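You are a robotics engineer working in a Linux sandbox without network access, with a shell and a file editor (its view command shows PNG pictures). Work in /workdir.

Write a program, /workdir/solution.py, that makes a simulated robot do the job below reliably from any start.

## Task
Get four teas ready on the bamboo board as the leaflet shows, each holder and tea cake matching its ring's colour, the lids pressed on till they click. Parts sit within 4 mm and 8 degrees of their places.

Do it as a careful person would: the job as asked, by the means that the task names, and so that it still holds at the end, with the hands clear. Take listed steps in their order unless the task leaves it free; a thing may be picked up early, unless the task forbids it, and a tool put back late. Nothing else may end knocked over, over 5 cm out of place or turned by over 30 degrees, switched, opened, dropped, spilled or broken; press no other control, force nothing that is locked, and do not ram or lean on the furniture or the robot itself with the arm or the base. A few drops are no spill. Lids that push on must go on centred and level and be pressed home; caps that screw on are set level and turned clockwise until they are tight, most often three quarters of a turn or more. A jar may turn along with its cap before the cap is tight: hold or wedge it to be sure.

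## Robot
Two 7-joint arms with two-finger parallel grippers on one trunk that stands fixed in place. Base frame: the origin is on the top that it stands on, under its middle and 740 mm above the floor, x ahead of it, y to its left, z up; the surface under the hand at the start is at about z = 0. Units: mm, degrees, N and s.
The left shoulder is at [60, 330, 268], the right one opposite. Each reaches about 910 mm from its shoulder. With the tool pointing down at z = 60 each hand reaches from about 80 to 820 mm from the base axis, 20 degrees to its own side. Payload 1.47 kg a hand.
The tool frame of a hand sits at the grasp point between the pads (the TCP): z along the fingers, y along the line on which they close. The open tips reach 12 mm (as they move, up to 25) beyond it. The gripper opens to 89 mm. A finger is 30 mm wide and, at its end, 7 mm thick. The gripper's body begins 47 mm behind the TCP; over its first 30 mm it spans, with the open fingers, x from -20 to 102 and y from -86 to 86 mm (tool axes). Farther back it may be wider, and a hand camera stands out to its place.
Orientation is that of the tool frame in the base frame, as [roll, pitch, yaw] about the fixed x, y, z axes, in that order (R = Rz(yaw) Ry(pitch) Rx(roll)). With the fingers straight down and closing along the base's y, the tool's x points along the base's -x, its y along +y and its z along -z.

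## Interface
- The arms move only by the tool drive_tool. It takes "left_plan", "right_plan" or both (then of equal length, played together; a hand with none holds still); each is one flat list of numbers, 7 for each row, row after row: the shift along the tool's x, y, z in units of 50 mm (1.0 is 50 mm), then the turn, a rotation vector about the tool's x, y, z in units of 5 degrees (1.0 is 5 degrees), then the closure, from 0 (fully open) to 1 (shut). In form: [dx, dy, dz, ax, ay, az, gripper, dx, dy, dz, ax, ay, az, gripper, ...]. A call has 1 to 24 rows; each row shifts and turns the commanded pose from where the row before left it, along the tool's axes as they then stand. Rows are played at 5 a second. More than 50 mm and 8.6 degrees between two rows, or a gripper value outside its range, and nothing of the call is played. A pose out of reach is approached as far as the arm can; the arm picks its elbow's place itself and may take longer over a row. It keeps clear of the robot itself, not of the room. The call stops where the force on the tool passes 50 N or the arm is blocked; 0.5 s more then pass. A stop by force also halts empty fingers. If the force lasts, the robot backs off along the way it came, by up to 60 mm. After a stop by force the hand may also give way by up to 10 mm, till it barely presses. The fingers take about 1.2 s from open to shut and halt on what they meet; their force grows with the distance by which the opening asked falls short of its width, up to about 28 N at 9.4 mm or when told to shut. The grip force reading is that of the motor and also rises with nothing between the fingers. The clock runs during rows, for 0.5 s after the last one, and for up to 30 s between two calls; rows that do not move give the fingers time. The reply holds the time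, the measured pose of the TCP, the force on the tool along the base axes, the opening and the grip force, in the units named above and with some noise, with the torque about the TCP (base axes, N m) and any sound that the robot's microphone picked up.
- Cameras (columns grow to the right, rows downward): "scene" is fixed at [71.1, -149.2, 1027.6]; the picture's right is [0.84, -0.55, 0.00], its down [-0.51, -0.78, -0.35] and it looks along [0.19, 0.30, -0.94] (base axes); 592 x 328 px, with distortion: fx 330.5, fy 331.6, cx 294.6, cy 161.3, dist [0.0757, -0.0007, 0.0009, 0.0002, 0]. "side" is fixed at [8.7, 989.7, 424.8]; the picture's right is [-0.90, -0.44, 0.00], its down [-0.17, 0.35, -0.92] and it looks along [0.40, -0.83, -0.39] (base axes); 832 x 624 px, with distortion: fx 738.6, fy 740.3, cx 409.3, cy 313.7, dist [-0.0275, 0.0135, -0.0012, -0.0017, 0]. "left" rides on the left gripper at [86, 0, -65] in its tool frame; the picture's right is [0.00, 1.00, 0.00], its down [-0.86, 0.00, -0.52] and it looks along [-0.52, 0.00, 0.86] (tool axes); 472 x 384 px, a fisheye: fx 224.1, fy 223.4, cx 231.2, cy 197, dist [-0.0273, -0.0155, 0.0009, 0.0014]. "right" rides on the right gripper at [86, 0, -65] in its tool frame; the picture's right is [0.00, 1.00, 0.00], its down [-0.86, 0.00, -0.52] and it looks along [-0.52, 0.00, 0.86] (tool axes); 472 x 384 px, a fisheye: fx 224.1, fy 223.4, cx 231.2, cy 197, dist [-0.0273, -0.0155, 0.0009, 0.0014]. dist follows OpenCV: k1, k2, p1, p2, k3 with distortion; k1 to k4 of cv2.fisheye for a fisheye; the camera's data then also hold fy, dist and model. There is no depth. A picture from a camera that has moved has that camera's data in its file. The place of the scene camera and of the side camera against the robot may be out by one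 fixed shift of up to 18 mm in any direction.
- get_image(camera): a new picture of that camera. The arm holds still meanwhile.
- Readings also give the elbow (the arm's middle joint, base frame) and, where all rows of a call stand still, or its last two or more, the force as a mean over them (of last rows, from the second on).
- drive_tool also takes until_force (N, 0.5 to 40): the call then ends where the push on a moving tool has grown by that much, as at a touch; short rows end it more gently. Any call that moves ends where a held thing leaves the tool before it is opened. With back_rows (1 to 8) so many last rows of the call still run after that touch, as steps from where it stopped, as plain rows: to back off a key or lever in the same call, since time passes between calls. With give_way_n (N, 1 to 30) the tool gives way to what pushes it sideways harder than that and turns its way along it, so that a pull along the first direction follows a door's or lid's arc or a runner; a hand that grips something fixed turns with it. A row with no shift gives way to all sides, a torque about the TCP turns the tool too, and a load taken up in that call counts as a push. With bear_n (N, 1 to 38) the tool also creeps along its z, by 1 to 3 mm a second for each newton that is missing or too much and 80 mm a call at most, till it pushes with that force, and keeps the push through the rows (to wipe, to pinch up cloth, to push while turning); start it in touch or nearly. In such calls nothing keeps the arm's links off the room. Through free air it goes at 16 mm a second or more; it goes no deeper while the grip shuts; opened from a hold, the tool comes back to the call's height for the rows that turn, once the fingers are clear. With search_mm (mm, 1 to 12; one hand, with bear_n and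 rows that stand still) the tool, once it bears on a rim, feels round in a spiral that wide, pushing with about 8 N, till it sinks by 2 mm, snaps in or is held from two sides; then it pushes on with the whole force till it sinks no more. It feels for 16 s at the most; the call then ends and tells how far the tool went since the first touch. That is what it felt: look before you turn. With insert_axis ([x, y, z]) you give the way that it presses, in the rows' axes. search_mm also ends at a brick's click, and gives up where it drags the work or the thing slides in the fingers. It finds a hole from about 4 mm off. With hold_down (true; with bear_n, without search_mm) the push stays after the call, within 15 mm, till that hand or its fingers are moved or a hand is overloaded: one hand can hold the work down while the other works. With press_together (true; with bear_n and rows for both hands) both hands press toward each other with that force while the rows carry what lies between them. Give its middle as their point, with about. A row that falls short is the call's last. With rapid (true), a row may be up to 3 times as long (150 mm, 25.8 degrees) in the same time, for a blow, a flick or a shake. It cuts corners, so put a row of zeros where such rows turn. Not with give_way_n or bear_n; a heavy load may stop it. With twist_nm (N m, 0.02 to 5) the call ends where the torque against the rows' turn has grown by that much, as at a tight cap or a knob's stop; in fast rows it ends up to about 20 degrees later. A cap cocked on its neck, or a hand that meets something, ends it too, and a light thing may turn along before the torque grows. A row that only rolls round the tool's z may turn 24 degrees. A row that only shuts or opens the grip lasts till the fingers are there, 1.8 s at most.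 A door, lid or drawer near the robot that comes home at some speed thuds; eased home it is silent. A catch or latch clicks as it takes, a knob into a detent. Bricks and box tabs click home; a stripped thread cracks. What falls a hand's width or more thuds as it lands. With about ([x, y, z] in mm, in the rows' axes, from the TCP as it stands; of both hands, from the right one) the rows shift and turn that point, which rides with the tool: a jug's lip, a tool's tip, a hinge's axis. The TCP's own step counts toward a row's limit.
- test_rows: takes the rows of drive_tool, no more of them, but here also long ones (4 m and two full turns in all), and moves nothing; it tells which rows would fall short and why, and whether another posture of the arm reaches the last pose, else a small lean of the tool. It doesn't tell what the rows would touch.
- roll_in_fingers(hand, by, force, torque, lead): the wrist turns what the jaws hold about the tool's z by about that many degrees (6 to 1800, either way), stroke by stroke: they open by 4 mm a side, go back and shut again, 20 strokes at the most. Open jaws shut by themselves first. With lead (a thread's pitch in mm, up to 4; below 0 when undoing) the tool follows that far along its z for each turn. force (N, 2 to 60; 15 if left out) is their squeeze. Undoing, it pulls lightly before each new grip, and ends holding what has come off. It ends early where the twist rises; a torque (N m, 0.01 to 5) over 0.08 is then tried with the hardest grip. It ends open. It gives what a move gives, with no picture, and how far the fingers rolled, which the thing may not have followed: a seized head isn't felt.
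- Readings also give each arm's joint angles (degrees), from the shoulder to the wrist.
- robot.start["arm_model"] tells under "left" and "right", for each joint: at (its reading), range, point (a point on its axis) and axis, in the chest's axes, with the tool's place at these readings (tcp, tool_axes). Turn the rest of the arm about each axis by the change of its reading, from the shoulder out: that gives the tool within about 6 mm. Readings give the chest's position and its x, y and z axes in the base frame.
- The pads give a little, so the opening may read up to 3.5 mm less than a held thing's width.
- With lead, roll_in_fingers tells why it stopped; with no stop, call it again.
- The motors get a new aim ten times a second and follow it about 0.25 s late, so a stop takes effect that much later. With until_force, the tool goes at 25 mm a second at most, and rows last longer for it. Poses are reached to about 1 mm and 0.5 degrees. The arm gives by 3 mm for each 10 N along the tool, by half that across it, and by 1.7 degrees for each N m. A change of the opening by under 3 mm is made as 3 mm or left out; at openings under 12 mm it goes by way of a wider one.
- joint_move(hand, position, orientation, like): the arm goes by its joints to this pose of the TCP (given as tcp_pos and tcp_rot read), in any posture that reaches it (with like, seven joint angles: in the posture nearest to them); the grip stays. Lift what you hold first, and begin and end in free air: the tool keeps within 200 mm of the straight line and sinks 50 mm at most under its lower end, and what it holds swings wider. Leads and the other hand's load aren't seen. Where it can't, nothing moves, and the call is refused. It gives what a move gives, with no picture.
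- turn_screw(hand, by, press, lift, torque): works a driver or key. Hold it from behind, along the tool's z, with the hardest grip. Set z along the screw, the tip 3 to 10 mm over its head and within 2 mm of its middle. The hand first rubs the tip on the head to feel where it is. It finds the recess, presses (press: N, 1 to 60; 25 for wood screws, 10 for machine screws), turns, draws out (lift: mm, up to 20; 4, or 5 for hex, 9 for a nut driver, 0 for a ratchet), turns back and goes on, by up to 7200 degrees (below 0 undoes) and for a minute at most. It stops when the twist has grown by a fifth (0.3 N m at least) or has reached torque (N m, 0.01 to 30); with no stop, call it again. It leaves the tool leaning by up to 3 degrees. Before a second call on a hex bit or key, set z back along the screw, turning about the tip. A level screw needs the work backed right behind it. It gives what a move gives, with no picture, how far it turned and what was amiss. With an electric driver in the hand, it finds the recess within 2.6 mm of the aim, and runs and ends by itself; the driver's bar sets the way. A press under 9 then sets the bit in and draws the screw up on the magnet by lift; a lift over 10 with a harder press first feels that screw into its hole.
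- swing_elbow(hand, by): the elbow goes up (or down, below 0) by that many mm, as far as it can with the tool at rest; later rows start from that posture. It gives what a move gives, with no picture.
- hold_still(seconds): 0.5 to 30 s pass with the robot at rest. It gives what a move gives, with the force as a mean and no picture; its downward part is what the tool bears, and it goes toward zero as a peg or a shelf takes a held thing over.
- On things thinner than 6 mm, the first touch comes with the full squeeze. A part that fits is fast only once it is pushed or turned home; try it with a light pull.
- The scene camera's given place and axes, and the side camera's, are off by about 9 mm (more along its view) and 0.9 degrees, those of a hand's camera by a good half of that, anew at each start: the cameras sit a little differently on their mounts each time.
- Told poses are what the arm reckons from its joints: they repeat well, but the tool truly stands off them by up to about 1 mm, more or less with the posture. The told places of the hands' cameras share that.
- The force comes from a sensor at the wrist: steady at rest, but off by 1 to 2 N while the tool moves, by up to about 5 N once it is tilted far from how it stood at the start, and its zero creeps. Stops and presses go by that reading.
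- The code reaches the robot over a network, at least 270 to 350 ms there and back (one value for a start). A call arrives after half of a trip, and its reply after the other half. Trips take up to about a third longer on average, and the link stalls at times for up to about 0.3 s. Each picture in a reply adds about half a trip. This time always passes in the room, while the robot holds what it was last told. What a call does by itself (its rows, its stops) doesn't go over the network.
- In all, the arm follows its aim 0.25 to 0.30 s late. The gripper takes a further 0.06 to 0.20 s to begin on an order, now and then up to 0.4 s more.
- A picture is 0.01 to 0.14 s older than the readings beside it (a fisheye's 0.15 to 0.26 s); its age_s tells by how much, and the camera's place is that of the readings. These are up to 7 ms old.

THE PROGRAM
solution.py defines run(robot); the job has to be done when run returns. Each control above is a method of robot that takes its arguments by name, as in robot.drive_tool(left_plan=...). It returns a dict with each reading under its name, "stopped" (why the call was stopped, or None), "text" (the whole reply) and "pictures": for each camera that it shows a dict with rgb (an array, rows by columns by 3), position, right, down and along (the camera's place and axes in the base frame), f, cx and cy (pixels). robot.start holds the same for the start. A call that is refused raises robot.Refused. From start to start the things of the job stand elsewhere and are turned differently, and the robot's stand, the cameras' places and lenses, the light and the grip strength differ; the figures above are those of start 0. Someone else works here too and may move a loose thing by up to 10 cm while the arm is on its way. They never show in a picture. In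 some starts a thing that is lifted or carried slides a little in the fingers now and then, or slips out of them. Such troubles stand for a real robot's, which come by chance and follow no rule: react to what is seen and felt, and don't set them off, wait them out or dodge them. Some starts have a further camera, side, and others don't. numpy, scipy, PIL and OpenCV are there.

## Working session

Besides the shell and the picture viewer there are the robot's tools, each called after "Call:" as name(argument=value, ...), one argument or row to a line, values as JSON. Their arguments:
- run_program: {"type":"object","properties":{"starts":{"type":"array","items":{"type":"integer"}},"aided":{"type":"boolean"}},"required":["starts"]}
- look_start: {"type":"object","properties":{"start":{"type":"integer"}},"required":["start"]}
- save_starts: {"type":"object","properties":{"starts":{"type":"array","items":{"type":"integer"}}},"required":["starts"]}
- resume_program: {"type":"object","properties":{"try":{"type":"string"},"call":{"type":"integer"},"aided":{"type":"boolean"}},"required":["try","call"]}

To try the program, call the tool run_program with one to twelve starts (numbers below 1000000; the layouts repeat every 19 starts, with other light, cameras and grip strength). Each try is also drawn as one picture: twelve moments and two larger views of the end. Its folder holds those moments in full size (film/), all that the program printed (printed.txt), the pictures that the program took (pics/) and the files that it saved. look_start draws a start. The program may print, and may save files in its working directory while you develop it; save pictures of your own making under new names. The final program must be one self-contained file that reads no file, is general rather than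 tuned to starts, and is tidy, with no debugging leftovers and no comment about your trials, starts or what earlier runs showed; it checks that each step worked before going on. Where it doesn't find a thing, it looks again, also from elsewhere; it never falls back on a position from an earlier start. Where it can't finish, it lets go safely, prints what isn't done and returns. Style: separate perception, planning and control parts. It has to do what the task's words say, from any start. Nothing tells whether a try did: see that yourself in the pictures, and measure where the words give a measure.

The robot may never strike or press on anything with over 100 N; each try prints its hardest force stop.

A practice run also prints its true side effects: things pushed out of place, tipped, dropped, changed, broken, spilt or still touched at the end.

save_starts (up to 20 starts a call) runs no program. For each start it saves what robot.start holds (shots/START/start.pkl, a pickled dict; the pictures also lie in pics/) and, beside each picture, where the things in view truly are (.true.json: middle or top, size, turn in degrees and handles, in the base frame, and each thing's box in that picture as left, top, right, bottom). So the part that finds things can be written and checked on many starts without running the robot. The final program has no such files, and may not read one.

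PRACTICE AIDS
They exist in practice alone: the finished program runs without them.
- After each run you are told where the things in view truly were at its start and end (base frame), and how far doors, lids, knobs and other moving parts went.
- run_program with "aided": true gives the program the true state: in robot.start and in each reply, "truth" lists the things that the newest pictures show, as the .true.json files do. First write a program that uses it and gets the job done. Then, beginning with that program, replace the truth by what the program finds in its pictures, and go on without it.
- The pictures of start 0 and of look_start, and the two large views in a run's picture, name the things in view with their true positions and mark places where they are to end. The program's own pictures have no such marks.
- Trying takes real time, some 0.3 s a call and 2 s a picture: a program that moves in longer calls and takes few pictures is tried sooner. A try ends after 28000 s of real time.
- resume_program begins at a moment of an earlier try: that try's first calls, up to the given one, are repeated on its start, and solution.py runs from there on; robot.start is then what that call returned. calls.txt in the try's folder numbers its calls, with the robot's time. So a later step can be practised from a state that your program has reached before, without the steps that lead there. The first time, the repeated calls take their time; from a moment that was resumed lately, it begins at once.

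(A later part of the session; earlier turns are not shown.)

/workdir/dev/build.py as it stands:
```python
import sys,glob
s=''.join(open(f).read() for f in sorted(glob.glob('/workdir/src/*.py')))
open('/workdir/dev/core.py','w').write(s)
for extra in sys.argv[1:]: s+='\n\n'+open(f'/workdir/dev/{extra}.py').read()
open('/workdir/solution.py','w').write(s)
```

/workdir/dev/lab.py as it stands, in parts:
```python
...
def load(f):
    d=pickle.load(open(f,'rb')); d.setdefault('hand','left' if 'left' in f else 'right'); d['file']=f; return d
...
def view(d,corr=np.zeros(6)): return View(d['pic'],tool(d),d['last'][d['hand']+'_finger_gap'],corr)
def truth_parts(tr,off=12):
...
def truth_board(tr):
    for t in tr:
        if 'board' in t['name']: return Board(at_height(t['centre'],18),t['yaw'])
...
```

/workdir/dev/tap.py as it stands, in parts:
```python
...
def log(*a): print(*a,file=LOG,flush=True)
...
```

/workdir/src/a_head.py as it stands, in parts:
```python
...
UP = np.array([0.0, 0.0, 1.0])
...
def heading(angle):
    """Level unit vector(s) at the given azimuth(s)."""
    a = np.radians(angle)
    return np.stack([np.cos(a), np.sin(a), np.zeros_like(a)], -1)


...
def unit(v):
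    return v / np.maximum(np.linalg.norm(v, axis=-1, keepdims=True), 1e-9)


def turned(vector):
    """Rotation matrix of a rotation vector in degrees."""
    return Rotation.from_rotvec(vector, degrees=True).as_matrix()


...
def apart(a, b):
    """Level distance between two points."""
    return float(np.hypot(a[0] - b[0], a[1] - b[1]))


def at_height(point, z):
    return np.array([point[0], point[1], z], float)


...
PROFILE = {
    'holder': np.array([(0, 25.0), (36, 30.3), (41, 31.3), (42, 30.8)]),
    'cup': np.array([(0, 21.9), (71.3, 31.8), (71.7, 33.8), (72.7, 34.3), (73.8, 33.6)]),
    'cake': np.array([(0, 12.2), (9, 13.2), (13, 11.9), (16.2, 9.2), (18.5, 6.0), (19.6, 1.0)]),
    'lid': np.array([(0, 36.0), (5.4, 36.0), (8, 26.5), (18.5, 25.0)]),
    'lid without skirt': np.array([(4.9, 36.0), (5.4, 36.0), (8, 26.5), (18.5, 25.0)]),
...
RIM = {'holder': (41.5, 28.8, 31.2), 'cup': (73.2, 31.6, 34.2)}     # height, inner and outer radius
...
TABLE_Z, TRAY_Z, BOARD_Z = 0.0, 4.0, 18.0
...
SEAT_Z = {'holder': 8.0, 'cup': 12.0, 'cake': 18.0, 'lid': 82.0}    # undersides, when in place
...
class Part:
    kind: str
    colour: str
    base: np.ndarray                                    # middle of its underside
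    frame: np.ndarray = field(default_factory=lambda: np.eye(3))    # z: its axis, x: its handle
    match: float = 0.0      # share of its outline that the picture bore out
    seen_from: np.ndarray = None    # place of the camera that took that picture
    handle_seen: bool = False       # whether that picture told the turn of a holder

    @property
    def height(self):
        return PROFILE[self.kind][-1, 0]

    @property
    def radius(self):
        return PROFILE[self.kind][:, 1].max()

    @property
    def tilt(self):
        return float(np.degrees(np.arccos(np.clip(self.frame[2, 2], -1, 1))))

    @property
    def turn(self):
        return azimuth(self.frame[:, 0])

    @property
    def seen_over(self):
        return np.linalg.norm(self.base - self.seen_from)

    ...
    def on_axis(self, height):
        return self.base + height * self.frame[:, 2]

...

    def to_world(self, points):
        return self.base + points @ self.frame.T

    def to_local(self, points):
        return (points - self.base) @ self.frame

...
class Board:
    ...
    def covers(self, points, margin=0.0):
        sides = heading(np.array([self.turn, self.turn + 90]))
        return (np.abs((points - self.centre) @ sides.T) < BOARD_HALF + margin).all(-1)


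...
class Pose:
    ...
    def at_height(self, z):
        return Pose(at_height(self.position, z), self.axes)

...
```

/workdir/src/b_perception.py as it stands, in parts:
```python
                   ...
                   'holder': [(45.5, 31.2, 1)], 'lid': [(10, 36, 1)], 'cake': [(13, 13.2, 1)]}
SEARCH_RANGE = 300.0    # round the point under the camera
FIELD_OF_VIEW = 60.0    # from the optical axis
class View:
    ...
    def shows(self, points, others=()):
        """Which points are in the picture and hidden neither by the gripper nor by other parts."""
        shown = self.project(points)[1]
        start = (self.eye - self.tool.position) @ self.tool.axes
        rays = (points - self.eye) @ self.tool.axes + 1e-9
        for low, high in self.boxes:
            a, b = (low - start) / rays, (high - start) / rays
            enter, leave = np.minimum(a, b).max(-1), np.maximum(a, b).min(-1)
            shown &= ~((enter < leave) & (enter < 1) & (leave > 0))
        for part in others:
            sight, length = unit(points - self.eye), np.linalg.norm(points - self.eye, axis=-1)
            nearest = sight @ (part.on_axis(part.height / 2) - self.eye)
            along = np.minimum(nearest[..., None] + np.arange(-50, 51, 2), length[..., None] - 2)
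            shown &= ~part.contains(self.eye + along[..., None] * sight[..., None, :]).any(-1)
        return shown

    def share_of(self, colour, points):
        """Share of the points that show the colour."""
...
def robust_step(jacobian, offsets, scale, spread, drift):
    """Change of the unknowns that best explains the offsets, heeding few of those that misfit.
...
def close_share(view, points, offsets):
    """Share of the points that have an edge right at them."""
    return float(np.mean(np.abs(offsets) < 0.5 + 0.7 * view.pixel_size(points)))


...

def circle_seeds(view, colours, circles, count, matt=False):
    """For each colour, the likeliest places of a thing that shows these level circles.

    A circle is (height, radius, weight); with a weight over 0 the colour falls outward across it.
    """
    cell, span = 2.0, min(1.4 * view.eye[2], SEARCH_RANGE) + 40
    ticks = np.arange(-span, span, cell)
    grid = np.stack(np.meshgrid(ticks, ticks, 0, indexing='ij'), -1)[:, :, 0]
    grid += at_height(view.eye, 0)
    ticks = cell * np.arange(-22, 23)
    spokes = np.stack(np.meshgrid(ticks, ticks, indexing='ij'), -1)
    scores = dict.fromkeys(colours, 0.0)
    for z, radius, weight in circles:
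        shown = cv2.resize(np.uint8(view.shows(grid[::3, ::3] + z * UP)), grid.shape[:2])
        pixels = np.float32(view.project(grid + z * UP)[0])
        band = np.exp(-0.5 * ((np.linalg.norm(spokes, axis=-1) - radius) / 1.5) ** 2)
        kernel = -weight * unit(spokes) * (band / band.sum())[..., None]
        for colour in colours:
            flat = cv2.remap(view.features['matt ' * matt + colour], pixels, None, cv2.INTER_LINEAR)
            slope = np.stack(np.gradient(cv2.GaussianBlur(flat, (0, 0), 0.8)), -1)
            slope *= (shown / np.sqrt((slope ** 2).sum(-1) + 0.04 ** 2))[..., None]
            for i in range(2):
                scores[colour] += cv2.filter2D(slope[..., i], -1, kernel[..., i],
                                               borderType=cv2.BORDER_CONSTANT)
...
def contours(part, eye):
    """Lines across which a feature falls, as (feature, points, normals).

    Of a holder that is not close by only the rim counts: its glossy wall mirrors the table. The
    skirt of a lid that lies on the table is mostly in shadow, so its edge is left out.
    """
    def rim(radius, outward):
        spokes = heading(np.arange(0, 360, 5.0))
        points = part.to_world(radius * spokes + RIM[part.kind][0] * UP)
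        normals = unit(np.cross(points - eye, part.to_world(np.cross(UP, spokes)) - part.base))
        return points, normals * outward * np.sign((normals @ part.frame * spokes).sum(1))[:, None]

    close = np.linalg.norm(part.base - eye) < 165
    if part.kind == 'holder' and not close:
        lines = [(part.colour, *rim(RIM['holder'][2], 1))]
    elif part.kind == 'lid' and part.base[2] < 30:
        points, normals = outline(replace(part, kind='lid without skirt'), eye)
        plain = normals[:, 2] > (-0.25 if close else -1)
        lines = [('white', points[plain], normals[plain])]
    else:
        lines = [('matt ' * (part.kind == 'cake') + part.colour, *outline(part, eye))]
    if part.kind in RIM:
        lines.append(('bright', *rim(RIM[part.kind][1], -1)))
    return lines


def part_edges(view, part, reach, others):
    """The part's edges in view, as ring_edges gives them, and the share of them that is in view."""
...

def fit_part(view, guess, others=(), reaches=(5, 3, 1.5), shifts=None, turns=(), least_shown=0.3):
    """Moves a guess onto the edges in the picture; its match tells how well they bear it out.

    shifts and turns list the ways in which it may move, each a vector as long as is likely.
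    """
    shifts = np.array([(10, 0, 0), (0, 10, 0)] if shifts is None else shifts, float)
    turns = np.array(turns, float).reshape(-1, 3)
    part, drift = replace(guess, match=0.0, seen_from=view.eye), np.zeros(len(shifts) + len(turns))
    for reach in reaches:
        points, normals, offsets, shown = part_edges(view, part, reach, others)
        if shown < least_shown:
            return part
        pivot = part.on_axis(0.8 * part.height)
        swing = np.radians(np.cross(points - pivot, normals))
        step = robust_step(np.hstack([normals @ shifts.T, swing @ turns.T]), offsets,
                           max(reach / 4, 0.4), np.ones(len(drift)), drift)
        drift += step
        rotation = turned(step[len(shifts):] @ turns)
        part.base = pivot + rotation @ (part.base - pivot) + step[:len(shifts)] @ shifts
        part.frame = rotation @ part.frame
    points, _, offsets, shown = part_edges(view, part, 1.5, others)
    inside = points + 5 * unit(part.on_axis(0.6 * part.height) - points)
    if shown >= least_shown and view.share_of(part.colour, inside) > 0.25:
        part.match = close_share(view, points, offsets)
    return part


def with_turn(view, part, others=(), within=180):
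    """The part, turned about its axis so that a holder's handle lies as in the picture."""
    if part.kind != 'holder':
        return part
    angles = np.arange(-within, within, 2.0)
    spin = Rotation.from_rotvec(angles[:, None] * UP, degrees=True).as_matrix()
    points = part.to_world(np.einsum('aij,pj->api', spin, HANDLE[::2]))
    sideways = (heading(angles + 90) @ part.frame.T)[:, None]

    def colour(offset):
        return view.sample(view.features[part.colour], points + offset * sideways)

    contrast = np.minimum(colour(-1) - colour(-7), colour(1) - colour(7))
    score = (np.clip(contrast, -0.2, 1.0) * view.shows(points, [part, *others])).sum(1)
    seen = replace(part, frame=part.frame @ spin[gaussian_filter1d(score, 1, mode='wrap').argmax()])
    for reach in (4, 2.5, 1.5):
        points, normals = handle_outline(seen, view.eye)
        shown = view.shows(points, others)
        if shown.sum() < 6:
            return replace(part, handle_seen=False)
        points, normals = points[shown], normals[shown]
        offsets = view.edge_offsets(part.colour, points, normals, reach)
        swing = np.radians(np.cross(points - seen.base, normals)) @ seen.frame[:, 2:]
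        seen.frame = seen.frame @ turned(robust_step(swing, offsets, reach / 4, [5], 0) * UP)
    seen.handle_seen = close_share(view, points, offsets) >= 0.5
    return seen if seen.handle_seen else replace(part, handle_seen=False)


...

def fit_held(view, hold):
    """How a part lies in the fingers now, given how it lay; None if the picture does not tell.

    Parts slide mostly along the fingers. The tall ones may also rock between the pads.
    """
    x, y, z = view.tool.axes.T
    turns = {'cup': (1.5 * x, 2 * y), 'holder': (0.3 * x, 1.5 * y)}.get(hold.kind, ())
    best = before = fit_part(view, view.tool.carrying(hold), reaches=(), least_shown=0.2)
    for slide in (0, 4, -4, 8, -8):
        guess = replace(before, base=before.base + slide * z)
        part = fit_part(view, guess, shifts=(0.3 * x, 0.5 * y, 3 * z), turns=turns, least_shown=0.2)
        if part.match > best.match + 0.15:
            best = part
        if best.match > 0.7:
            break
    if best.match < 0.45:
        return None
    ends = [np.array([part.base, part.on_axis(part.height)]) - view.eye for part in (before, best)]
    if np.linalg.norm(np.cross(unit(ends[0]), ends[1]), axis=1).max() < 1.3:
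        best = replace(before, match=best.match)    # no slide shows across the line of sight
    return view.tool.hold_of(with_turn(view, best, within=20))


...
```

View /tmp/m.png

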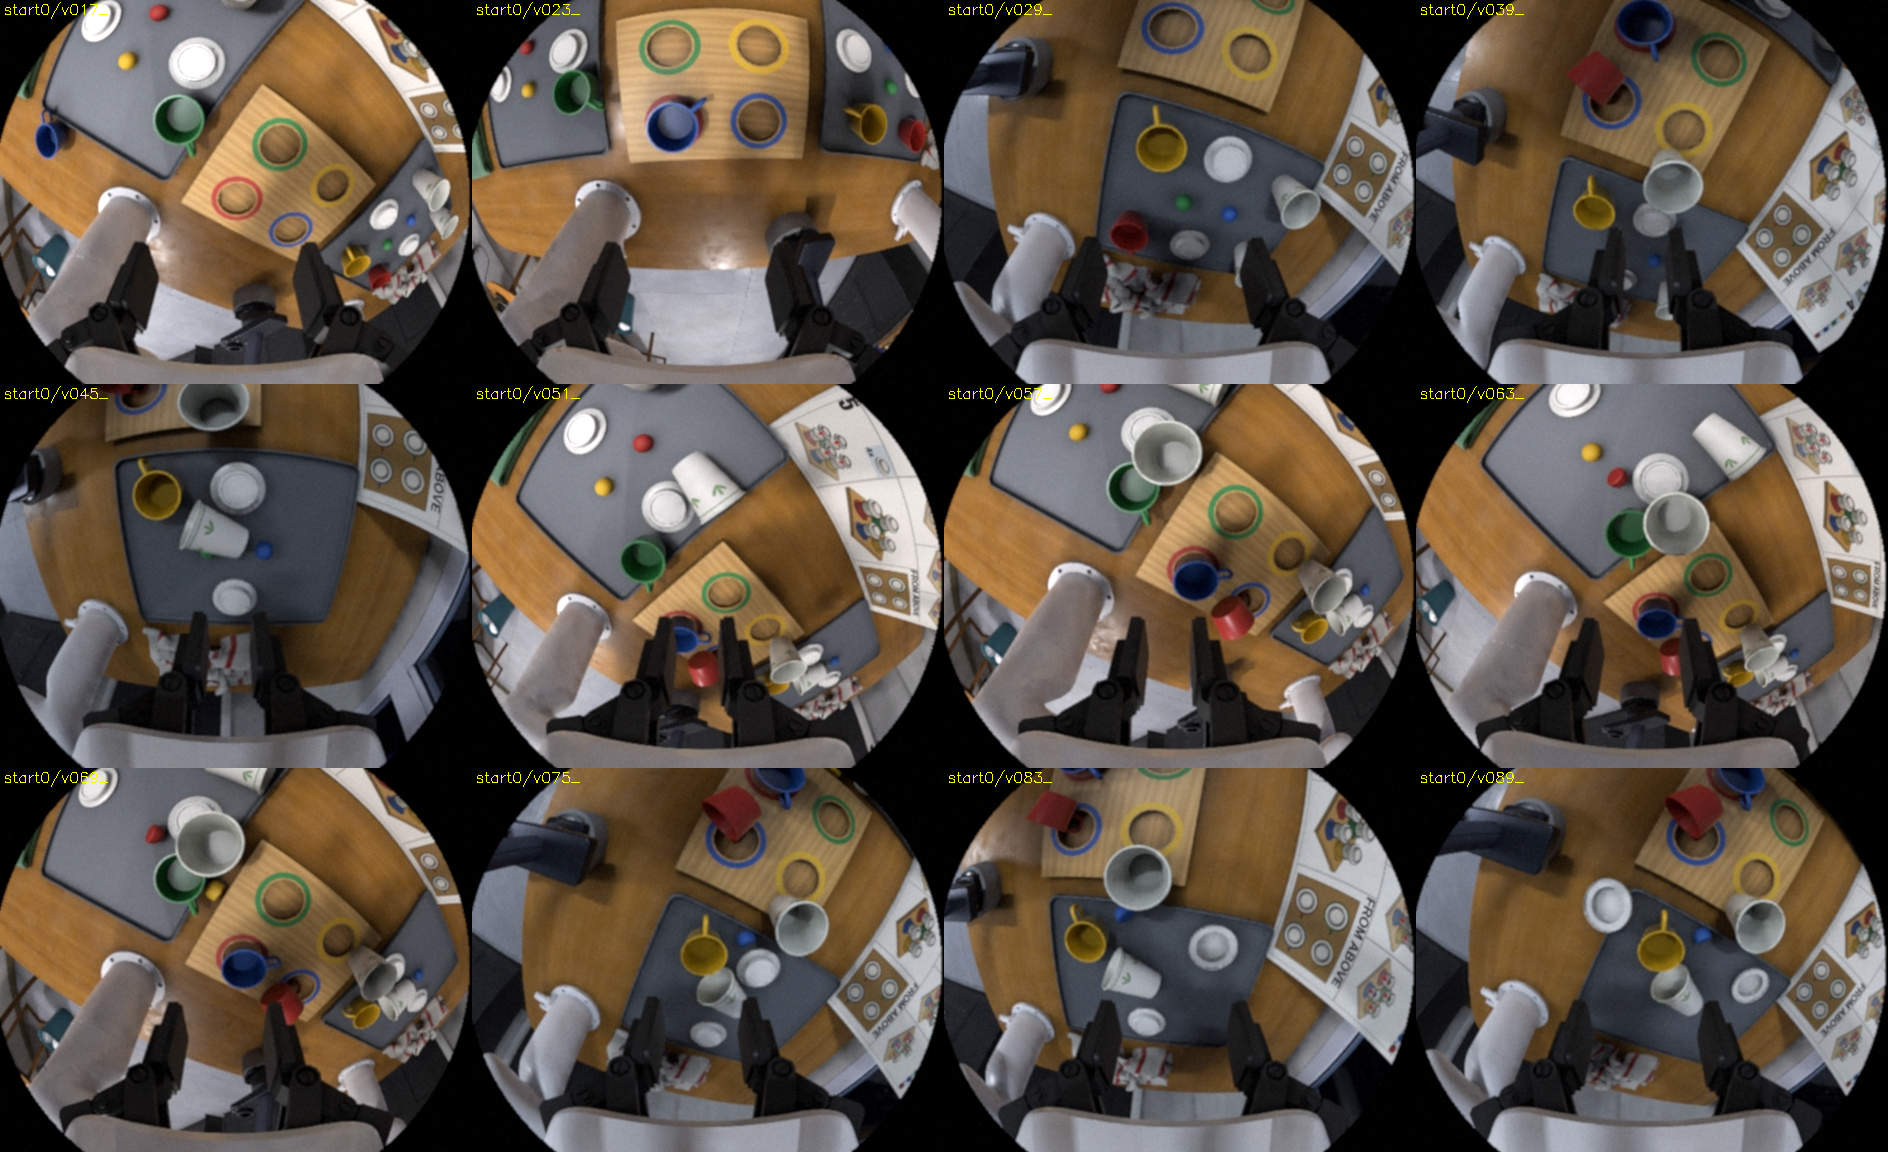

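```bash
cd /workdir && ls dev/e*.py; cat dev/e3.py | head -40; head -40 runs/017_start2/log.txt | cut -c1-220; grep -il crack runs/01[5-8]*/*.txt
```

```text
dev/e1.py
dev/e2.py
dev/e3.py
dev/e4.py
dev/e5.py
dev/e6.py
dev/e7.py
dev/e8.py
dev/e9.py
np.set_printoptions(precision=1,suppress=True,linewidth=200)
LOG=open('log.txt','w')
def log(*a): print(*a,file=LOG,flush=True)
def run(robot):
    job=Job(robot)
    def cup(tr,near): return min((t for t in tr if 'guest' in t['name']),key=lambda t:apart(t['centre'],near))
    cups=sorted((np.array(t['centre'],float) for t in robot.start['truth'] if 'guest' in t['name']),key=lambda c:c[1])
    for ci,c in enumerate(cups):
        arm=job.arms[0 if c[1]<80 else 1]; job.use(arm)
        def st():
            s=f"{arm.gap:.1f}/{arm.reading('finger_force'):.1f}"+('!' if arm.reply['stopped'] else '')+('CRACK' if 'crack' in str(arm.reply.get('heard')) else '')
            return s
        def setgap(g,n=1):
            arm.gap_asked=g; arm.play(arm.rest(n)); return st()
        arm.gap_asked=84; arm.go(Pose.of((c[0],c[1],150),0)); t=cup(robot.get_image(camera=arm.name)['truth'],c); c=np.array(t['centre'],float)
        arm.heard=''
        # free opening inside the cup
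        if ci==0:
            out=[setgap(g,3) for g in (22,29,22,31,22,33,22,35,22)]; log('air',*out)
            for depth in (8,12,16,20,25):
                arm.follow([Pose.of((c[0],c[1],125),0),Pose.of((c[0],c[1],78+24.7-depth),0)],pace=10,within=.9)
                out=[setgap(g,3) for g in (29,22,31,22,33,22)]; t=cup(arm.reply['truth'],c); log('inside',depth,*out,np.array(t['centre'])-c); c=np.array(t['centre'],float)
            arm.follow([Pose.of((c[0],c[1],150),0)]); arm.grip(84)
        for rep in range(3):
          for name,over,steps in (('steps55',21,(70,67,64,61,58,55)),('steps58',21,(70,67,64,61,58)),('ramp55',21,None),('steps55o12',12,(70,67,64,61,58,55)),('steps55o28',28,(70,67,64,61,58,55)))+((('fast55',21,(55,)),) if rep==2 else ()):
            if 'crack' in arm.heard or t['tilt']>10: break
            g=Pose.of((c[0],c[1],76+21.6-over),0)
            arm.follow([g.at_height(arm.aim.position[2]),g],pace=20,within=1.2)
            if steps: out=[setgap(x,2) for x in steps]
            else:
                arm.grip(72); arm.gap_asked=55; arm.play([[0.]*6+[1-x/OPEN] for x in np.linspace(71,55,17)]); out=[st()]
            out+=['|']+[setgap(arm.gap_asked) for _ in range(2)]+['|']
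            for goal in (g.shifted(12*UP),g.shifted((-40,0,12)),g.shifted(12*UP),g.shifted(.5*UP)):
                for _ in range(3):
                    stop=arm.play(arm.rows([goal],arm.gap_asked,15)); out.append(st())
                    if not stop: arm.aim=goal; break
                if goal.position[0]<c[0]-10: low=cup(arm.reply['truth'],c)['foot_top_z'][0]
            arm.grip(80); t=cup(arm.reply['truth'],c); log(ci,name,*out,'low',low,np.array(t['centre'])-c); c=np.array(t['centre'],float)
        if 'crack' not in arm.heard and t['tilt']<10 and ci in(1,3):
            # wall pinch
air 22.0/0.1 29.3/0.1 22.0/0.1 31.2/0.0 22.0/0.1 33.2/0.0 22.0/0.0 35.1/0.1 22.0/0.1
inside 8 29.3/0.0 22.0/0.2 31.2/0.1 22.0/0.0 33.2/0.1 22.0/0.0 [0. 0. 0.]
inside 12 29.3/0.0 22.0/0.2 31.2/0.0 22.0/0.1 32.5/0.0 22.4/0.0 [0. 0. 0.]
inside 16 29.3/0.0 22.4/0.0 30.4/0.1 22.0/0.0 32.5/0.1 22.4/0.1 [0. 0. 0.]
inside 20 29.3/0.0 22.0/0.0 30.0/0.1 21.7/0.1 31.9/0.0 22.0/0.0 [0. 0. 0.]
inside 25 28.3/0.1 22.0/0.1 30.4/0.1 20.3/0.0 32.9/0.0 21.7/0.0 [1. 0. 0.]
0 steps55 69.5/0.0 66.9/0.8 63.3/1.5 60.8/1.4 58.3/3.4 56.4/4.1 | 56.4/3.9 56.4/4.0 | 56.4/3.9 56.4/3.5 56.4/4.1 56.4/3.7 low 15.0 [0. 0. 0.]
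0 steps58 69.9/0.0 66.9/0.1 63.3/2.6 60.8/1.6 61.2/7.6! | 63.6/7.8! 58.7/2.6 | 58.7/2.2 58.7/1.7 58.7/1.6 59.3/3.4 low 12.0 [0. 0. 0.]
0 ramp55 56.4/3.1 | 56.4/3.7 56.4/4.3 | 56.4/3.6 56.4/3.1 56.4/3.2 56.4/3.1 low 16.0 [-1.  0.  0.]
0 steps55o12 69.9/0.1 67.3/0.0 61.9/12.5 61.2/2.3 58.0/3.1 56.4/3.8 | 56.4/3.8 56.4/3.6 | 56.4/3.9 56.4/3.5 56.4/3.9 56.4/3.4 low 16.0 [1. 0. 0.]
0 steps55o28 69.9/0.0 66.9/0.0 61.2/14.2 64.8/1.2! 58.7/3.3! 57.6/8.4 | 56.4/5.5 56.8/4.0! | 55.3/2.7 55.3/2.6 55.3/2.6 55.7/3.3 low 14.0 [0. 0. 0.]
0 steps55 70.5/0.0 67.3/0.1 64.4/0.1 60.8/1.8 57.6/2.1 60.8/9.1! | 55.7/3.4 55.7/3.7 | 55.3/2.9 55.3/2.9 55.3/3.4 55.3/3.1 low 15.0 [1. 0. 0.]
0 steps58 69.9/0.1 67.3/0.2 64.0/0.0 60.8/2.1 57.6/2.5 | 57.6/2.4 57.6/1.9 | 57.6/1.8 57.2/1.8 57.2/1.8 57.6/2.1 low 15.0 [-1. -1.  0.]
0 ramp55 55.7/3.5 | 55.7/3.2 55.7/3.5 | 55.3/3.3 55.3/3.0 55.3/3.1 55.3/3.0 low 15.0 [-1.  0.  0.]
0 steps55o12 70.5/0.0 67.3/0.0 64.0/0.1 60.8/1.2 57.6/1.8 55.3/8.3! | 55.3/3.2 55.3/3.2 | 54.7/3.5 54.7/2.8 54.7/3.3 55.3/3.7! 55.3/3.2 low 14.0 [0. 0. 0.]
0 steps55o28 69.9/0.0 66.9/0.0 64.0/0.1 60.4/1.0 61.6/5.1! 54.0/4.6 | 54.0/4.3 54.0/4.0 | 54.0/3.2 54.0/3.8 54.0/4.3 54.0/3.6 low 15.0 [-1.  0.  0.]
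0 steps55 69.5/0.1 66.9/0.0 63.6/0.2 60.4/1.0 63.6/1.3! 56.4/5.4 | 59.7/11.3! 56.0/3.1 | 55.7/2.1 55.7/2.4 55.7/2.1 55.7/2.8 low 14.0 [1. 0. 0.]
0 steps58 69.5/0.1 66.9/0.0 63.6/0.0 60.4/1.2 61.2/6.2! | 59.3/4.1! 58.0/3.0 | 57.6/1.9 57.6/1.5 57.6/2.0 57.6/1.5 low 15.0 [1. 0. 0.]
0 ramp55 55.3/3.8 | 55.3/3.3 55.3/3.2 | 55.3/2.6 55.3/2.1 55.3/2.4 55.3/3.3 low 16.0 [0. 0. 0.]
0 steps55o12 69.9/0.1 66.9/0.1 64.0/0.1 60.4/1.6 66.9/0.8! 61.2/7.9! | 56.0/2.8 56.0/3.3 | 56.0/2.4 55.7/2.0 55.7/2.3 56.0/3.6 low 14.0 [0. 0. 0.]
0 steps55o28 69.9/0.0 66.9/0.0 64.0/0.2 61.6/1.2 59.3/4.5! 55.3/3.0 | 55.3/3.2 55.3/3.2 | 54.7/2.7 54.7/2.6 54.7/3.0 54.7/2.8 low 15.0 [ 0. -1.  0.]
0 fast55 55.7/3.6 | 55.7/2.9 55.7/2.9 | 55.3/2.8 55.3/2.4 55.3/2.2 55.3/3.0 low 15.0 [0. 0. 0.]
1 steps55 69.9/0.1 67.3/0.0 64.4/1.1! 64.8/8.3! 59.3/1.6! 56.8/0.3 | 54.0/13.5 59.7/9.6! | 54.7/6.3 55.7/2.3! 55.7/2.1 55.7/2.4 55.7/2.5 low 4.0 [-1.  1.  0.]
1 steps58 70.5/0.1 67.3/0.1 64.4/0.1 58.7/14.9 58.0/2.0 | 57.6/1.4 58.0/1.5 | 57.6/1.3 57.6/1.3 57.6/1.4 57.6/1.0 low 16.0 [1. 1. 0.]
1 ramp55 55.3/3.5 | 55.3/2.2 55.3/2.6 | 55.3/2.3 55.3/2.3 55.3/2.4 55.3/2.2 low 16.0 [0. 0. 0.]
1 steps55o12 69.9/0.0 67.3/0.0 64.0/0.0 58.7/13.1 57.6/2.7 55.7/2.6 | 55.7/2.5 55.7/2.1 | 55.7/2.0 55.7/2.2 55.7/2.0 55.7/2.4! 55.7/2.7 low 15.0 [0. 0. 0.]
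1 steps55o28 70.5/0.1 67.3/0.1 64.4/0.1 61.6/1.1 60.4/4.9! 56.4/7.0! | 59.7/6.0! 55.7/2.0 | 55.7/1.8 55.7/1.6 55.7/1.9 55.7/2.0 low 15.0 [0. 1. 0.]
1 steps55 69.5/0.0 66.3/0.1 63.6/0.0 61.2/1.4 58.3/1.3! 59.7/8.9! | 55.7/2.2 55.7/2.2 | 55.7/1.8 55.7/1.9 55.7/2.1 55.7/2.0 low 15.0 [1. 0. 0.]
1 steps58 70.5/0.1 67.3/0.1 64.4/0.0 61.6/0.6 56.8/2.6 | 56.4/2.4 56.4/1.8 | 56.4/1.3 56.4/1.7 56.4/2.0 56.4/2.0! 56.4/1.6 low 15.0 [0. 0. 0.]
1 ramp55 59.7/6.6! | 55.3/5.9! 58.7/9.2! | 55.7/2.2 55.7/2.4 55.7/2.4 55.7/2.4 low 15.0 [-1.  0.  0.]
1 steps55o12 70.5/0.0 67.3/0.0 64.4/0.1 61.9/0.4 59.3/2.0! 56.0/2.5 | 55.7/1.8 55.7/2.3 | 55.7/1.6 55.7/2.6 55.7/1.4 55.7/1.8 low 15.0 [0. 0. 0.]
1 steps55o28 69.5/0.1 66.3/0.0 63.6/0.1 61.2/1.2 58.3/0.8! 54.7/3.0 | 54.7/2.4 54.7/2.4 | 54.3/2.6 54.3/2.7 54.3/2.4 54.3/2.4 low 15.0 [0. 0. 0.]
1 steps55 70.5/0.1 67.6/0.1 63.6/0.1 61.2/0.9 60.4/0.9! 58.0/7.6! | 63.3/1.3! 55.3/3.1 | 54.7/2.6 54.7/2.1 54.7/2.2 54.7/2.6! 54.7/2.0 low 15.0 [1. 0. 0.]
1 steps58 69.5/0.0 66.9/0.1 63.6/0.0 61.2/1.8 58.3/1.9! | 58.3/2.1 58.3/1.8 | 58.7/1.9 58.3/1.1 58.3/1.5 58.3/1.6 low 15.0 [0. 0. 0.]
1 ramp55 55.3/2.4 | 54.7/2.9 54.7/1.9 | 54.7/2.8 54.7/2.2 54.7/1.8 54.7/3.2 low 16.0 [-1.  0.  0.]
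1 steps55o12 69.5/0.1 66.9/0.1 63.6/0.0 61.6/1.1 59.7/1.8! 56.0/1.5! | 60.4/1.7! 55.7/2.4 | 55.7/1.9 55.7/2.5 55.7/1.9 55.7/1.9 low 16.0 [1. 1. 0.]
1 steps55o28 70.5/0.1 67.6/0.1 64.4/0.0 60.8/1.1 57.6/1.1 59.3/6.7! | 59.3/7.9! 56.0/1.8 | 55.7/1.9 55.7/1.5 55.7/1.2 55.7/2.3 low 16.0 [1. 1. 0.]
1 fast55 56.0/2.5 | 55.7/2.4 55.7/2.5 | 55.7/1.8 55.7/2.0 55.7/1.8 55.7/1.9 low 15.0 [0. 0. 0.]
1 pinch 12.3/0.1 6.8/0.1 5.5/24.1 5.5/24.3 5.5/23.9 [ 0.  3. 14.] 2
2 steps55 69.9/0.0 66.9/0.1 64.0/2.0 60.8/1.7 61.9/12.7! 60.4/9.2! | 58.3/1.4! 56.0/4.7!CRACK | 54.7/2.3 54.7/2.4 54.7/1.5 54.7/1.9 low 16.0 [0. 0. 0.]
runs/015_start0/log.txt
runs/016_start2/log.txt
runs/016_start5/log.txt
runs/017_start2/log.txt
runs/017_start21/log.txt
runs/017_start5/log.txt
```

```bash
cd /workdir && cp -r src /workdir/dev/src_before_askew && python3 - <<'E'
p='src/a_head.py'; s=open(p).read()
s=s.replace("""    handle_seen: bool = False       # whether that picture told the turn of a holder
""","""    handle_seen: bool = False       # whether that picture told the turn of a holder
    fallen: bool = False            # whether it may lie any way up
""")
s=s.replace("""    @property
    def seen_over(self):""","""    @property
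    def middle(self):
        return self.on_axis(self.height / 2)

    @property
    def lowest(self):
        heights, radii = PROFILE[self.kind].T
        tilt = np.radians(self.tilt)
        return self.base[2] + np.min(heights * np.cos(tilt) - radii * np.sin(tilt))

    @property
    def seen_over(self):""")
s=s.replace("""    def to_world(self, points):""","""    def tipped(self, rotation):
        \"\"\"The part turned about its middle by a rotation vector.\"\"\"
        frame = turned(rotation) @ self.frame
        return replace(self, base=self.middle - self.height / 2 * frame[:, 2], frame=frame)

    def to_world(self, points):""")
open(p,'w').write(s)

p='src/b_perception.py'; s=open(p).read()
s=s.replace("part.on_axis(part.height / 2)","part.middle")
s=s.replace("def circle_seeds(view, colours, circles, count, matt=False):","def circle_seeds(view, colours, circles, count, matt=False, blur=1.5):")
s=s.replace("- radius) / 1.5) ** 2)","- radius) / blur) ** 2)")
s=s.replace("""    if part.kind == 'holder' and not close:
        lines = [(part.colour, *rim(RIM['holder'][2], 1))]
    elif part.kind == 'lid' and part.base[2] < 30:""","""    if part.kind == 'holder' and not close and not part.fallen:
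        lines = [(part.colour, *rim(RIM['holder'][2], 1))]
    elif part.kind == 'lid' and part.base[2] < 30 and not part.fallen:""")
s=s.replace("""    if part.kind in RIM:
        lines.append""","""    if part.kind in RIM and part.to_local(eye)[2] > part.height + 20 * part.fallen:
        lines.append""")
old=s[s.index("def fit_part("):s.index("def with_turn(")]
new='''def match_of(view, part, others, least_shown):
    """Share of the part's outline that the picture bears out; 0 if it shows too little of it."""
    points, _, offsets, shown = part_edges(view, part, 1.5, others)
    inside = points + 5 * unit(part.on_axis(0.6 * part.height) - points)
    if shown < least_shown or view.share_of(part.colour, inside) <= 0.25:
        return 0.0
    return close_share(view, points, offsets)


def fit_part(views, guess, others=(), reaches=(5, 3, 1.5), shifts=None, turns=(), least_shown=0.3):
    """Moves a guess onto the edges in the pictures; its match tells how well they bear it out.

    shifts and turns list the ways in which it may move, each a vector as long as is likely.
    """
    shifts = np.array([(10, 0, 0), (0, 10, 0)] if shifts is None else shifts, float)
    turns = np.array(turns, float).reshape(-1, 3)
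    part = replace(guess, match=0.0, seen_from=views[-1].eye)
    drift = np.zeros(len(shifts) + len(turns))
    for reach in reaches:
        *edges, shown = zip(*(part_edges(view, part, reach, others) for view in views))
        if max(shown) < least_shown:
            return part
        points, normals, offsets = map(np.concatenate, edges)
        pivot = part.on_axis(0.8 * part.height)
        swing = np.radians(np.cross(points - pivot, normals))
        step = robust_step(np.hstack([normals @ shifts.T, swing @ turns.T]), offsets,
                           max(reach / 4, 0.4), np.ones(len(drift)), drift)
        drift += step
        rotation = turned(step[len(shifts):] @ turns)
        part.base = pivot + rotation @ (part.base - pivot) + step[:len(shifts)] @ shifts
        part.frame = rotation @ part.frame
    part.match = np.mean([match_of(view, part, others, least_shown) for view in views])
    return part


'''
s=s.replace(old,new)
import re
s=re.sub(r"(?<!def )fit_part\(view,","fit_part([view],",s)
s=s.replace('''def fit_held(view, hold):''','''def fit_lying(views, guess, others, reaches=(3, 1.5)):
    """A fallen part near the guess, free to shift and to tilt."""
    return fit_part(views, guess, others, reaches, 15 * np.eye(3), 25 * guess.frame.T[:2])


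def fit_any_way(views, guess, board, others):
    """The part whose middle is about that of the guess, whichever way up it lies."""
    def merit(part):
        rests_on = (SEAT_Z['holder'], BOARD_Z) if board.covers(part.middle, 15) else (0, TRAY_Z)
        sunk, afloat = rests_on[0] - part.lowest, part.lowest - rests_on[1]
        return part.match - np.clip(sunk - 3, 0, 50) / 30 - np.clip(afloat - 3, 0, 10) / 60

    others = [part for part in others if apart(part.middle, guess.middle) < 140]
    upright = replace(guess, base=guess.middle - guess.height / 2 * UP, frame=np.eye(3))
    reach = guess.radius / 3
    fits = [fit_lying(views, upright.tipped(tilt * hinge), others, (reach, reach, reach / 2))
            for tilt, count in ((0, 1), (40, 6), (80, 10), (125, 8), (180, 1))
            for hinge in heading(np.arange(count) * 360 / count)]
    fits.sort(key=merit)
    return max((fit_lying(views, fit, others, (4, 3, 2, 1.5)) for fit in fits[-6:]), key=merit)


def find_fallen(view, kind, colour, board, known):
    """A part of that kind and colour that lies any way up in the picture, or None."""
    z, radius = FALLEN_BLOB[kind]
    seeds = circle_seeds(view, [colour], [(z, radius, 1)], 12, kind == 'cake', blur=radius / 7)
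    guesses = []
    for _, seed in seeds:
        middle = at_height(seed, z)
        inside = middle + radius / 2 * heading(np.arange(0, 360, 15.0))
        low = inside - (inside - view.eye) * 0.1
        if view.share_of(colour, inside) > 0.4 and view.shows(middle + 25 * unit(middle - view.eye), known):
            guesses.append(Part(kind, colour, middle - PROFILE[kind][-1, 0] / 2 * UP, fallen=True))
    return guesses


def fit_held(view, hold):''')
s=s.replace('''SEARCH_RANGE = 300.0 ''','''# A fallen part is about a ball, as (height of its middle, radius).
FALLEN_BLOB = {'holder': (32, 27), 'cup': (35, 31), 'cake': (20, 12), 'lid': (22, 35)}
SEARCH_RANGE = 300.0 ''')
open(p,'w').write(s)
E
python3 dev/build.py tap; grep -n "fit_part(" src/*.py | cut -c1-140
cat > dev/t30.py <<'E'
# fallen part perception on run 026
from lab import *
import re
from multiprocessing import Pool
def tparts(tr):
    out=[]
    for t,p in zip([t for t in tr if 'board' not in t['name'] and any(k in t['name'] for k in('holder','cake','lid','guest'))],truth_parts(tr)):
        p.t=t; out.append(p)
    return out
def cases():
    for run in sorted(glob.glob('runs/026*')):
        L=open(run+'/log.txt').read().split('\n'); pics=[]
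        for l in L:
            if l.strip().startswith('pic '): pics.append(int(l.split()[1]))
            m=re.match(r'DROPPED (\w+) (\w+) \[.*?\] \[\((\[.*?\]), (\d+), (\S+),',l)
            if m: yield [f for n in pics[-2:] for f in glob.glob(f'{run}/v{n:03d}*drop.pkl')],m[2],m[1],np.array(eval(m[3])),int(m[4]),float(m[5])
def one(c):
    F,kind,colour,centre,tilt,yaw=c; D=[load(f) for f in F]; V=[view(d,d['corr']) for d in D]
    B=truth_board(D[0]['truth']); known=[p for p in tparts(D[-1]['truth']) if p.true_tilt<20 and np.linalg.norm(np.array(p.t['centre'])-centre)>1.5]
    s=f'{F[0][9:21]} {colour} {kind} {centre} tilt {tilt}'; t0=time.time(); best=None
    for v in V:
        G=find_fallen(v,kind,colour,B,known); s+=f'\n     seeds {[round(apart(g.middle,centre)) for g in G]}'
        for g in G[:3]:
            p=fit_any_way([v],g,B,known); s+=f' | {p.middle-centre} tilt {p.tilt:.0f} m {p.match:.2f}'
            if best is None or p.match>best.match: best=p
    if best is not None:
        p=fit_any_way(V,best,B,known); s+=f'\n     JOINT {p.middle-centre} tilt {p.tilt:.0f} ({tilt}) m {p.match:.2f} low {p.lowest:.0f}'
    return s+f' {time.time()-t0:.0f}s'
if __name__=='__main__':
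    np.set_printoptions(precision=0)
    with Pool(2) as p:
        for r in p.imap(one,[c for c in cases() if c[1] in sys.argv[1:]]): print(r,flush=True)
E
OMP_NUM_THREADS=1 python3 dev/t30.py cup
```

```text
src/b_perception.py:351:def fit_part(views, guess, others=(), reaches=(5, 3, 1.5), shifts=None, turns=(), least_shown=0.3):
src/b_perception.py:418:    part = fit_part([view], guess, others)
src/b_perception.py:422:            part = fit_part([view], part.at_level(level), others)
src/b_perception.py:429:    fits = [(guess, fit_part([view], guess, others, least_shown=0.2))
src/b_perception.py:463:    return fit_part(views, guess, others, reaches, 15 * np.eye(3), 25 * guess.frame.T[:2])
src/b_perception.py:504:    best = before = fit_part([view], view.tool.carrying(hold), reaches=(), least_shown=0.2)
src/b_perception.py:507:        part = fit_part([view], guess, shifts=(0.3 * x, 0.5 * y, 3 * z), turns=turns, least_shown=0.2)
src/b_perception.py:624:        seen = fit_part([view], part, others, reaches=(8, 5, 3, 1.5))
start0/v039_ white cup [312.  32.  55.] tilt 0
     seeds [135, 80, 66, 116, 196, 147, 113, 187, 88] | [-115.  -72.  -15.] tilt 121 m 0.57 | [-43. -63. -17.] tilt 51 m 0.33 | [-31. -64. -12.] tilt 136 m 0.36
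     seeds [252, 290, 308, 364, 136, 105, 271, 329] | [  29. -274.   -7.] tilt 176 m 0.48 | [-88. 270.  -7.] tilt 134 m 0.54 | [-88. 269.  -5.] tilt 134 m 0.53
     JOINT [-107.  -55.   -1.] tilt 142 (0) m 0.26 low 5 11s
start0/v045_ white cup [ 311. -128.   32.] tilt 80
     seeds [103, 107, 91, 207, 224, 15, 152, 207, 257, 159, 235] | [ 28. -98.  22.] tilt 155 m 0.51 | [-42. 104.   5.] tilt 169 m 0.54 | [-93.  10.   7.] tilt 90 m 0.44
     seeds [293, 252, 112, 99, 217, 19, 226, 160, 263, 221] | [-105. -280.    2.] tilt 77 m 0.36 | [  -5. -239.   11.] tilt 64 m 0.43 | [  38. -107.    4.] tilt 152 m 0.92
     JOINT [  39. -107.    6.] tilt 8 (80) m 0.31 low -2 12s
start0/v051_ white cup [398. 343.  32.] tilt 80
     seeds [66, 277, 194, 253, 14, 191] | [ 68. -11.  17.] tilt 147 m 0.40 | [-259.    6.   35.] tilt 120 m 0.50 | [-191.  -17.   12.] tilt 37 m 0.31
     seeds [68, 178, 193, 277, 192, 75] | [ 59. -24.   9.] tilt 4 m 0.33 | [-163.  -10.   13.] tilt 95 m 0.46 | [-197.  -23.   24.] tilt 135 m 0.42
     JOINT [-284.   -1.   11.] tilt 38 (80) m 0.26 low 0 11s
start0/v057_ white cup [325. 309.  50.] tilt 8
     seeds [348, 338, 329, 112, 239, 349, 332] | [-101. -304.   15.] tilt 123 m 0.40 | [ -93. -310.   -3.] tilt 117 m 0.58 | [  43. -320.    2.] tilt 120 m 0.39
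     seeds [119, 130, 145, 43, 247, 119, 174] | [112.  36. -20.] tilt 81 m 0.79 | [117.  15.   7.] tilt 117 m 0.46 | [-150.   13.  -17.] tilt 83 m 0.24
     JOINT [112.  36. -20.] tilt 81 (8) m 0.75 low 2 10s
start2/v039_ white cup [106. -23.  28.] tilt 80
     seeds [26, 10, 248, 251, 240, 53, 318, 156, 362, 49] | [-4. -4. 26.] tilt 136 m 0.45 | [12. 20. 27.] tilt 136 m 0.51 | [ -46. -254.   15.] tilt 39 m 0.38
     seeds [379, 261, 287, 288, 14, 50, 256, 31, 251] | [ 222. -261.   21.] tilt 22 m 0.33 | [128. 225.  23.] tilt 148 m 0.56 | [114. 248.  12.] tilt 75 m 0.45
     JOINT [127. 225.  18.] tilt 123 (80) m 0.25 low -2 11s
start2/v045_ white cup [230. -67.  55.] tilt 0
     seeds [141, 264, 262, 275, 250, 98] | [-130.   41.  -13.] tilt 108 m 0.54 | [ 110. -260.  -22.] tilt 83 m 0.42 | [-155. -192.   -4.] tilt 124 m 0.34
     seeds [273, 148, 347, 369, 180, 276, 448, 312, 247, 262] | [  94. -261.  -16.] tilt 88 m 0.41 | [-131.   40.  -21.] tilt 175 m 0.62 | [-222. -238.  -20.] tilt 94 m 0.26
     JOINT [-124.   43.  -26.] tilt 72 (0) m 0.70 low -3 10s
start2/v051_ white cup [332. 144.  44.] tilt 83
     seeds [325, 273, 14, 134, 346, 285, 280] | [-237. -173.    2.] tilt 136 m 0.57 | [-222. -164.  -11.] tilt 84 m 0.89 | [-0. -1. -1.] tilt 83 m 0.93
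     seeds [304, 34, 378, 4, 268, 277, 104] | [-226. -168.    3.] tilt 68 m 0.73 | [ 5. 11. -1.] tilt 178 m 0.59 | [-348.  194.  -10.] tilt 59 m 0.25
     JOINT [-0. -0. -0.] tilt 83 (83) m 0.83 low 14 10s
start3/v038_ white cup [232. -66.  41.] tilt 70
     seeds [348, 16, 245, 207, 246, 248, 260, 114, 257] | [-232. -269.    5.] tilt 52 m 0.37 | [-0.  0. -3.] tilt 68 m 0.96 | [-129. -216.    4.] tilt 107 m 0.42
     seeds [321, 31, 354, 226, 266, 8, 364, 248, 246] | [ 113. -302.   13.] tilt 100 m 0.45 | [-3.  1.  3.] tilt 49 m 0.50 | [-92. 283.  51.] tilt 111 m 0.55
     JOINT [-1.  1. -2.] tilt 73 (70) m 0.91 low 8 9s
start3/v044_ white cup [ 334. -309.   31.] tilt 81
     seeds [342, 280, 9, 185, 27, 116, 270, 171] | [-318.  155.    1.] tilt 87 m 0.18 | [-103.  246.   -2.] tilt 84 m 0.83 | [ 1.  0. -3.] tilt 78 m 0.88
     seeds [270, 265, 297, 17, 139, 76, 125, 138] | [ -95. -176.   39.] tilt 139 m 0.46 | [-102.  244.    9.] tilt 71 m 0.79 | [-103.  236.   24.] tilt 100 m 0.52
     JOINT [ 1.  0. -2.] tilt 79 (81) m 0.90 low 0 11s
start3/v050_ white cup [418.   4.  39.] tilt 101
     seeds [411, 5, 226, 284, 193, 256, 412] | [-183.  332.    7.] tilt 100 m 0.25 | [ 6. -0.  3.] tilt 118 m 0.87 | [-190.  -71.   -1.] tilt 51 m 0.71
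     seeds [34, 289, 215, 221, 524, 353, 5, 437, 258] | [ 4. -1.  0.] tilt 116 m 0.94 | [-216.  178.   -3.] tilt 78 m 0.41 | [-187.  -70.    2.] tilt 70 m 0.98
     JOINT [-186.  -71.   -1.] tilt 73 (101) m 0.90 low 6 9s
start4/v042_ white cup [ 475. -108.   32.] tilt 80
     seeds [32, 209, 257, 401, 78, 200, 413, 102, 433, 7] | [  8. -20.   7.] tilt 59 m 0.43 | [-132. -130.   21.] tilt 30 m 0.44 | [-242.   23.    8.] tilt 60 m 0.56
     seeds [211, 193, 400, 295, 406, 398, 409, 19, 339] | [-119. -187.    3.] tilt 59 m 0.44 | [-190.   30.    5.] tilt 61 m 0.37 | [-358. -200.   12.] tilt 122 m 0.47
     JOINT [-240.   18.   -8.] tilt 81 (80) m 0.44 low -4 11s
start4/v048_ white cup [ 366. -170.   44.] tilt 11
     seeds [111, 129, 125, 317, 75, 111, 175, 338, 284, 66, 213] | [-32. -96.   8.] tilt 136 m 0.46 | [-90.  87.  -9.] tilt 87 m 0.58 | [111.  60. -16.] tilt 81 m 0.97
     seeds [322, 268, 121, 117, 217, 71, 282, 221] | [-163. -298.  -20.] tilt 85 m 0.50 | [ -80. -266.   -4.] tilt 100 m 0.49 | [-75.  88.  11.] tilt 137 m 0.47
     JOINT [110.  61. -13.] tilt 80 (11) m 0.91 low 3 10s
start4/v054_ white cup [415. 271.  46.] tilt 18
     seeds [386, 272, 54, 57] | [-168. -318.   -0.] tilt 42 m 0.40 | [-177.  201.   -3.] tilt 60 m 0.27 | [ 59.  11. -11.] tilt 82 m 0.38
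     seeds [342, 188, 140, 114, 46, 311, 209, 299] | [-305. -158.   -3.] tilt 33 m 0.23 | [-185.    7.   -8.] tilt 107 m 0.55 | [-109.  -84.   13.] tilt 72 m 0.63
     JOINT [-113.  -76.   21.] tilt 129 (18) m 0.17 low 17 10s
start4/v060_ white cup [335. 343.  43.] tilt 53
     seeds [280, 64, 128, 63, 10, 179, 68] | [ -73. -236.   23.] tilt 102 m 0.55 | [-23. -66.   0.] tilt 63 m 0.66 | [-99. -30.  12.] tilt 125 m 0.46
     seeds [275, 89, 130, 305, 134, 176, 217] | [-226. -108.    4.] tilt 46 m 0.30 | [-21. -71.  -3.] tilt 87 m 0.27 | [-102.  -56.   11.] tilt 130 m 0.43
     JOINT [-23. -60.   1.] tilt 150 (53) m 0.38 low -5 11s
```

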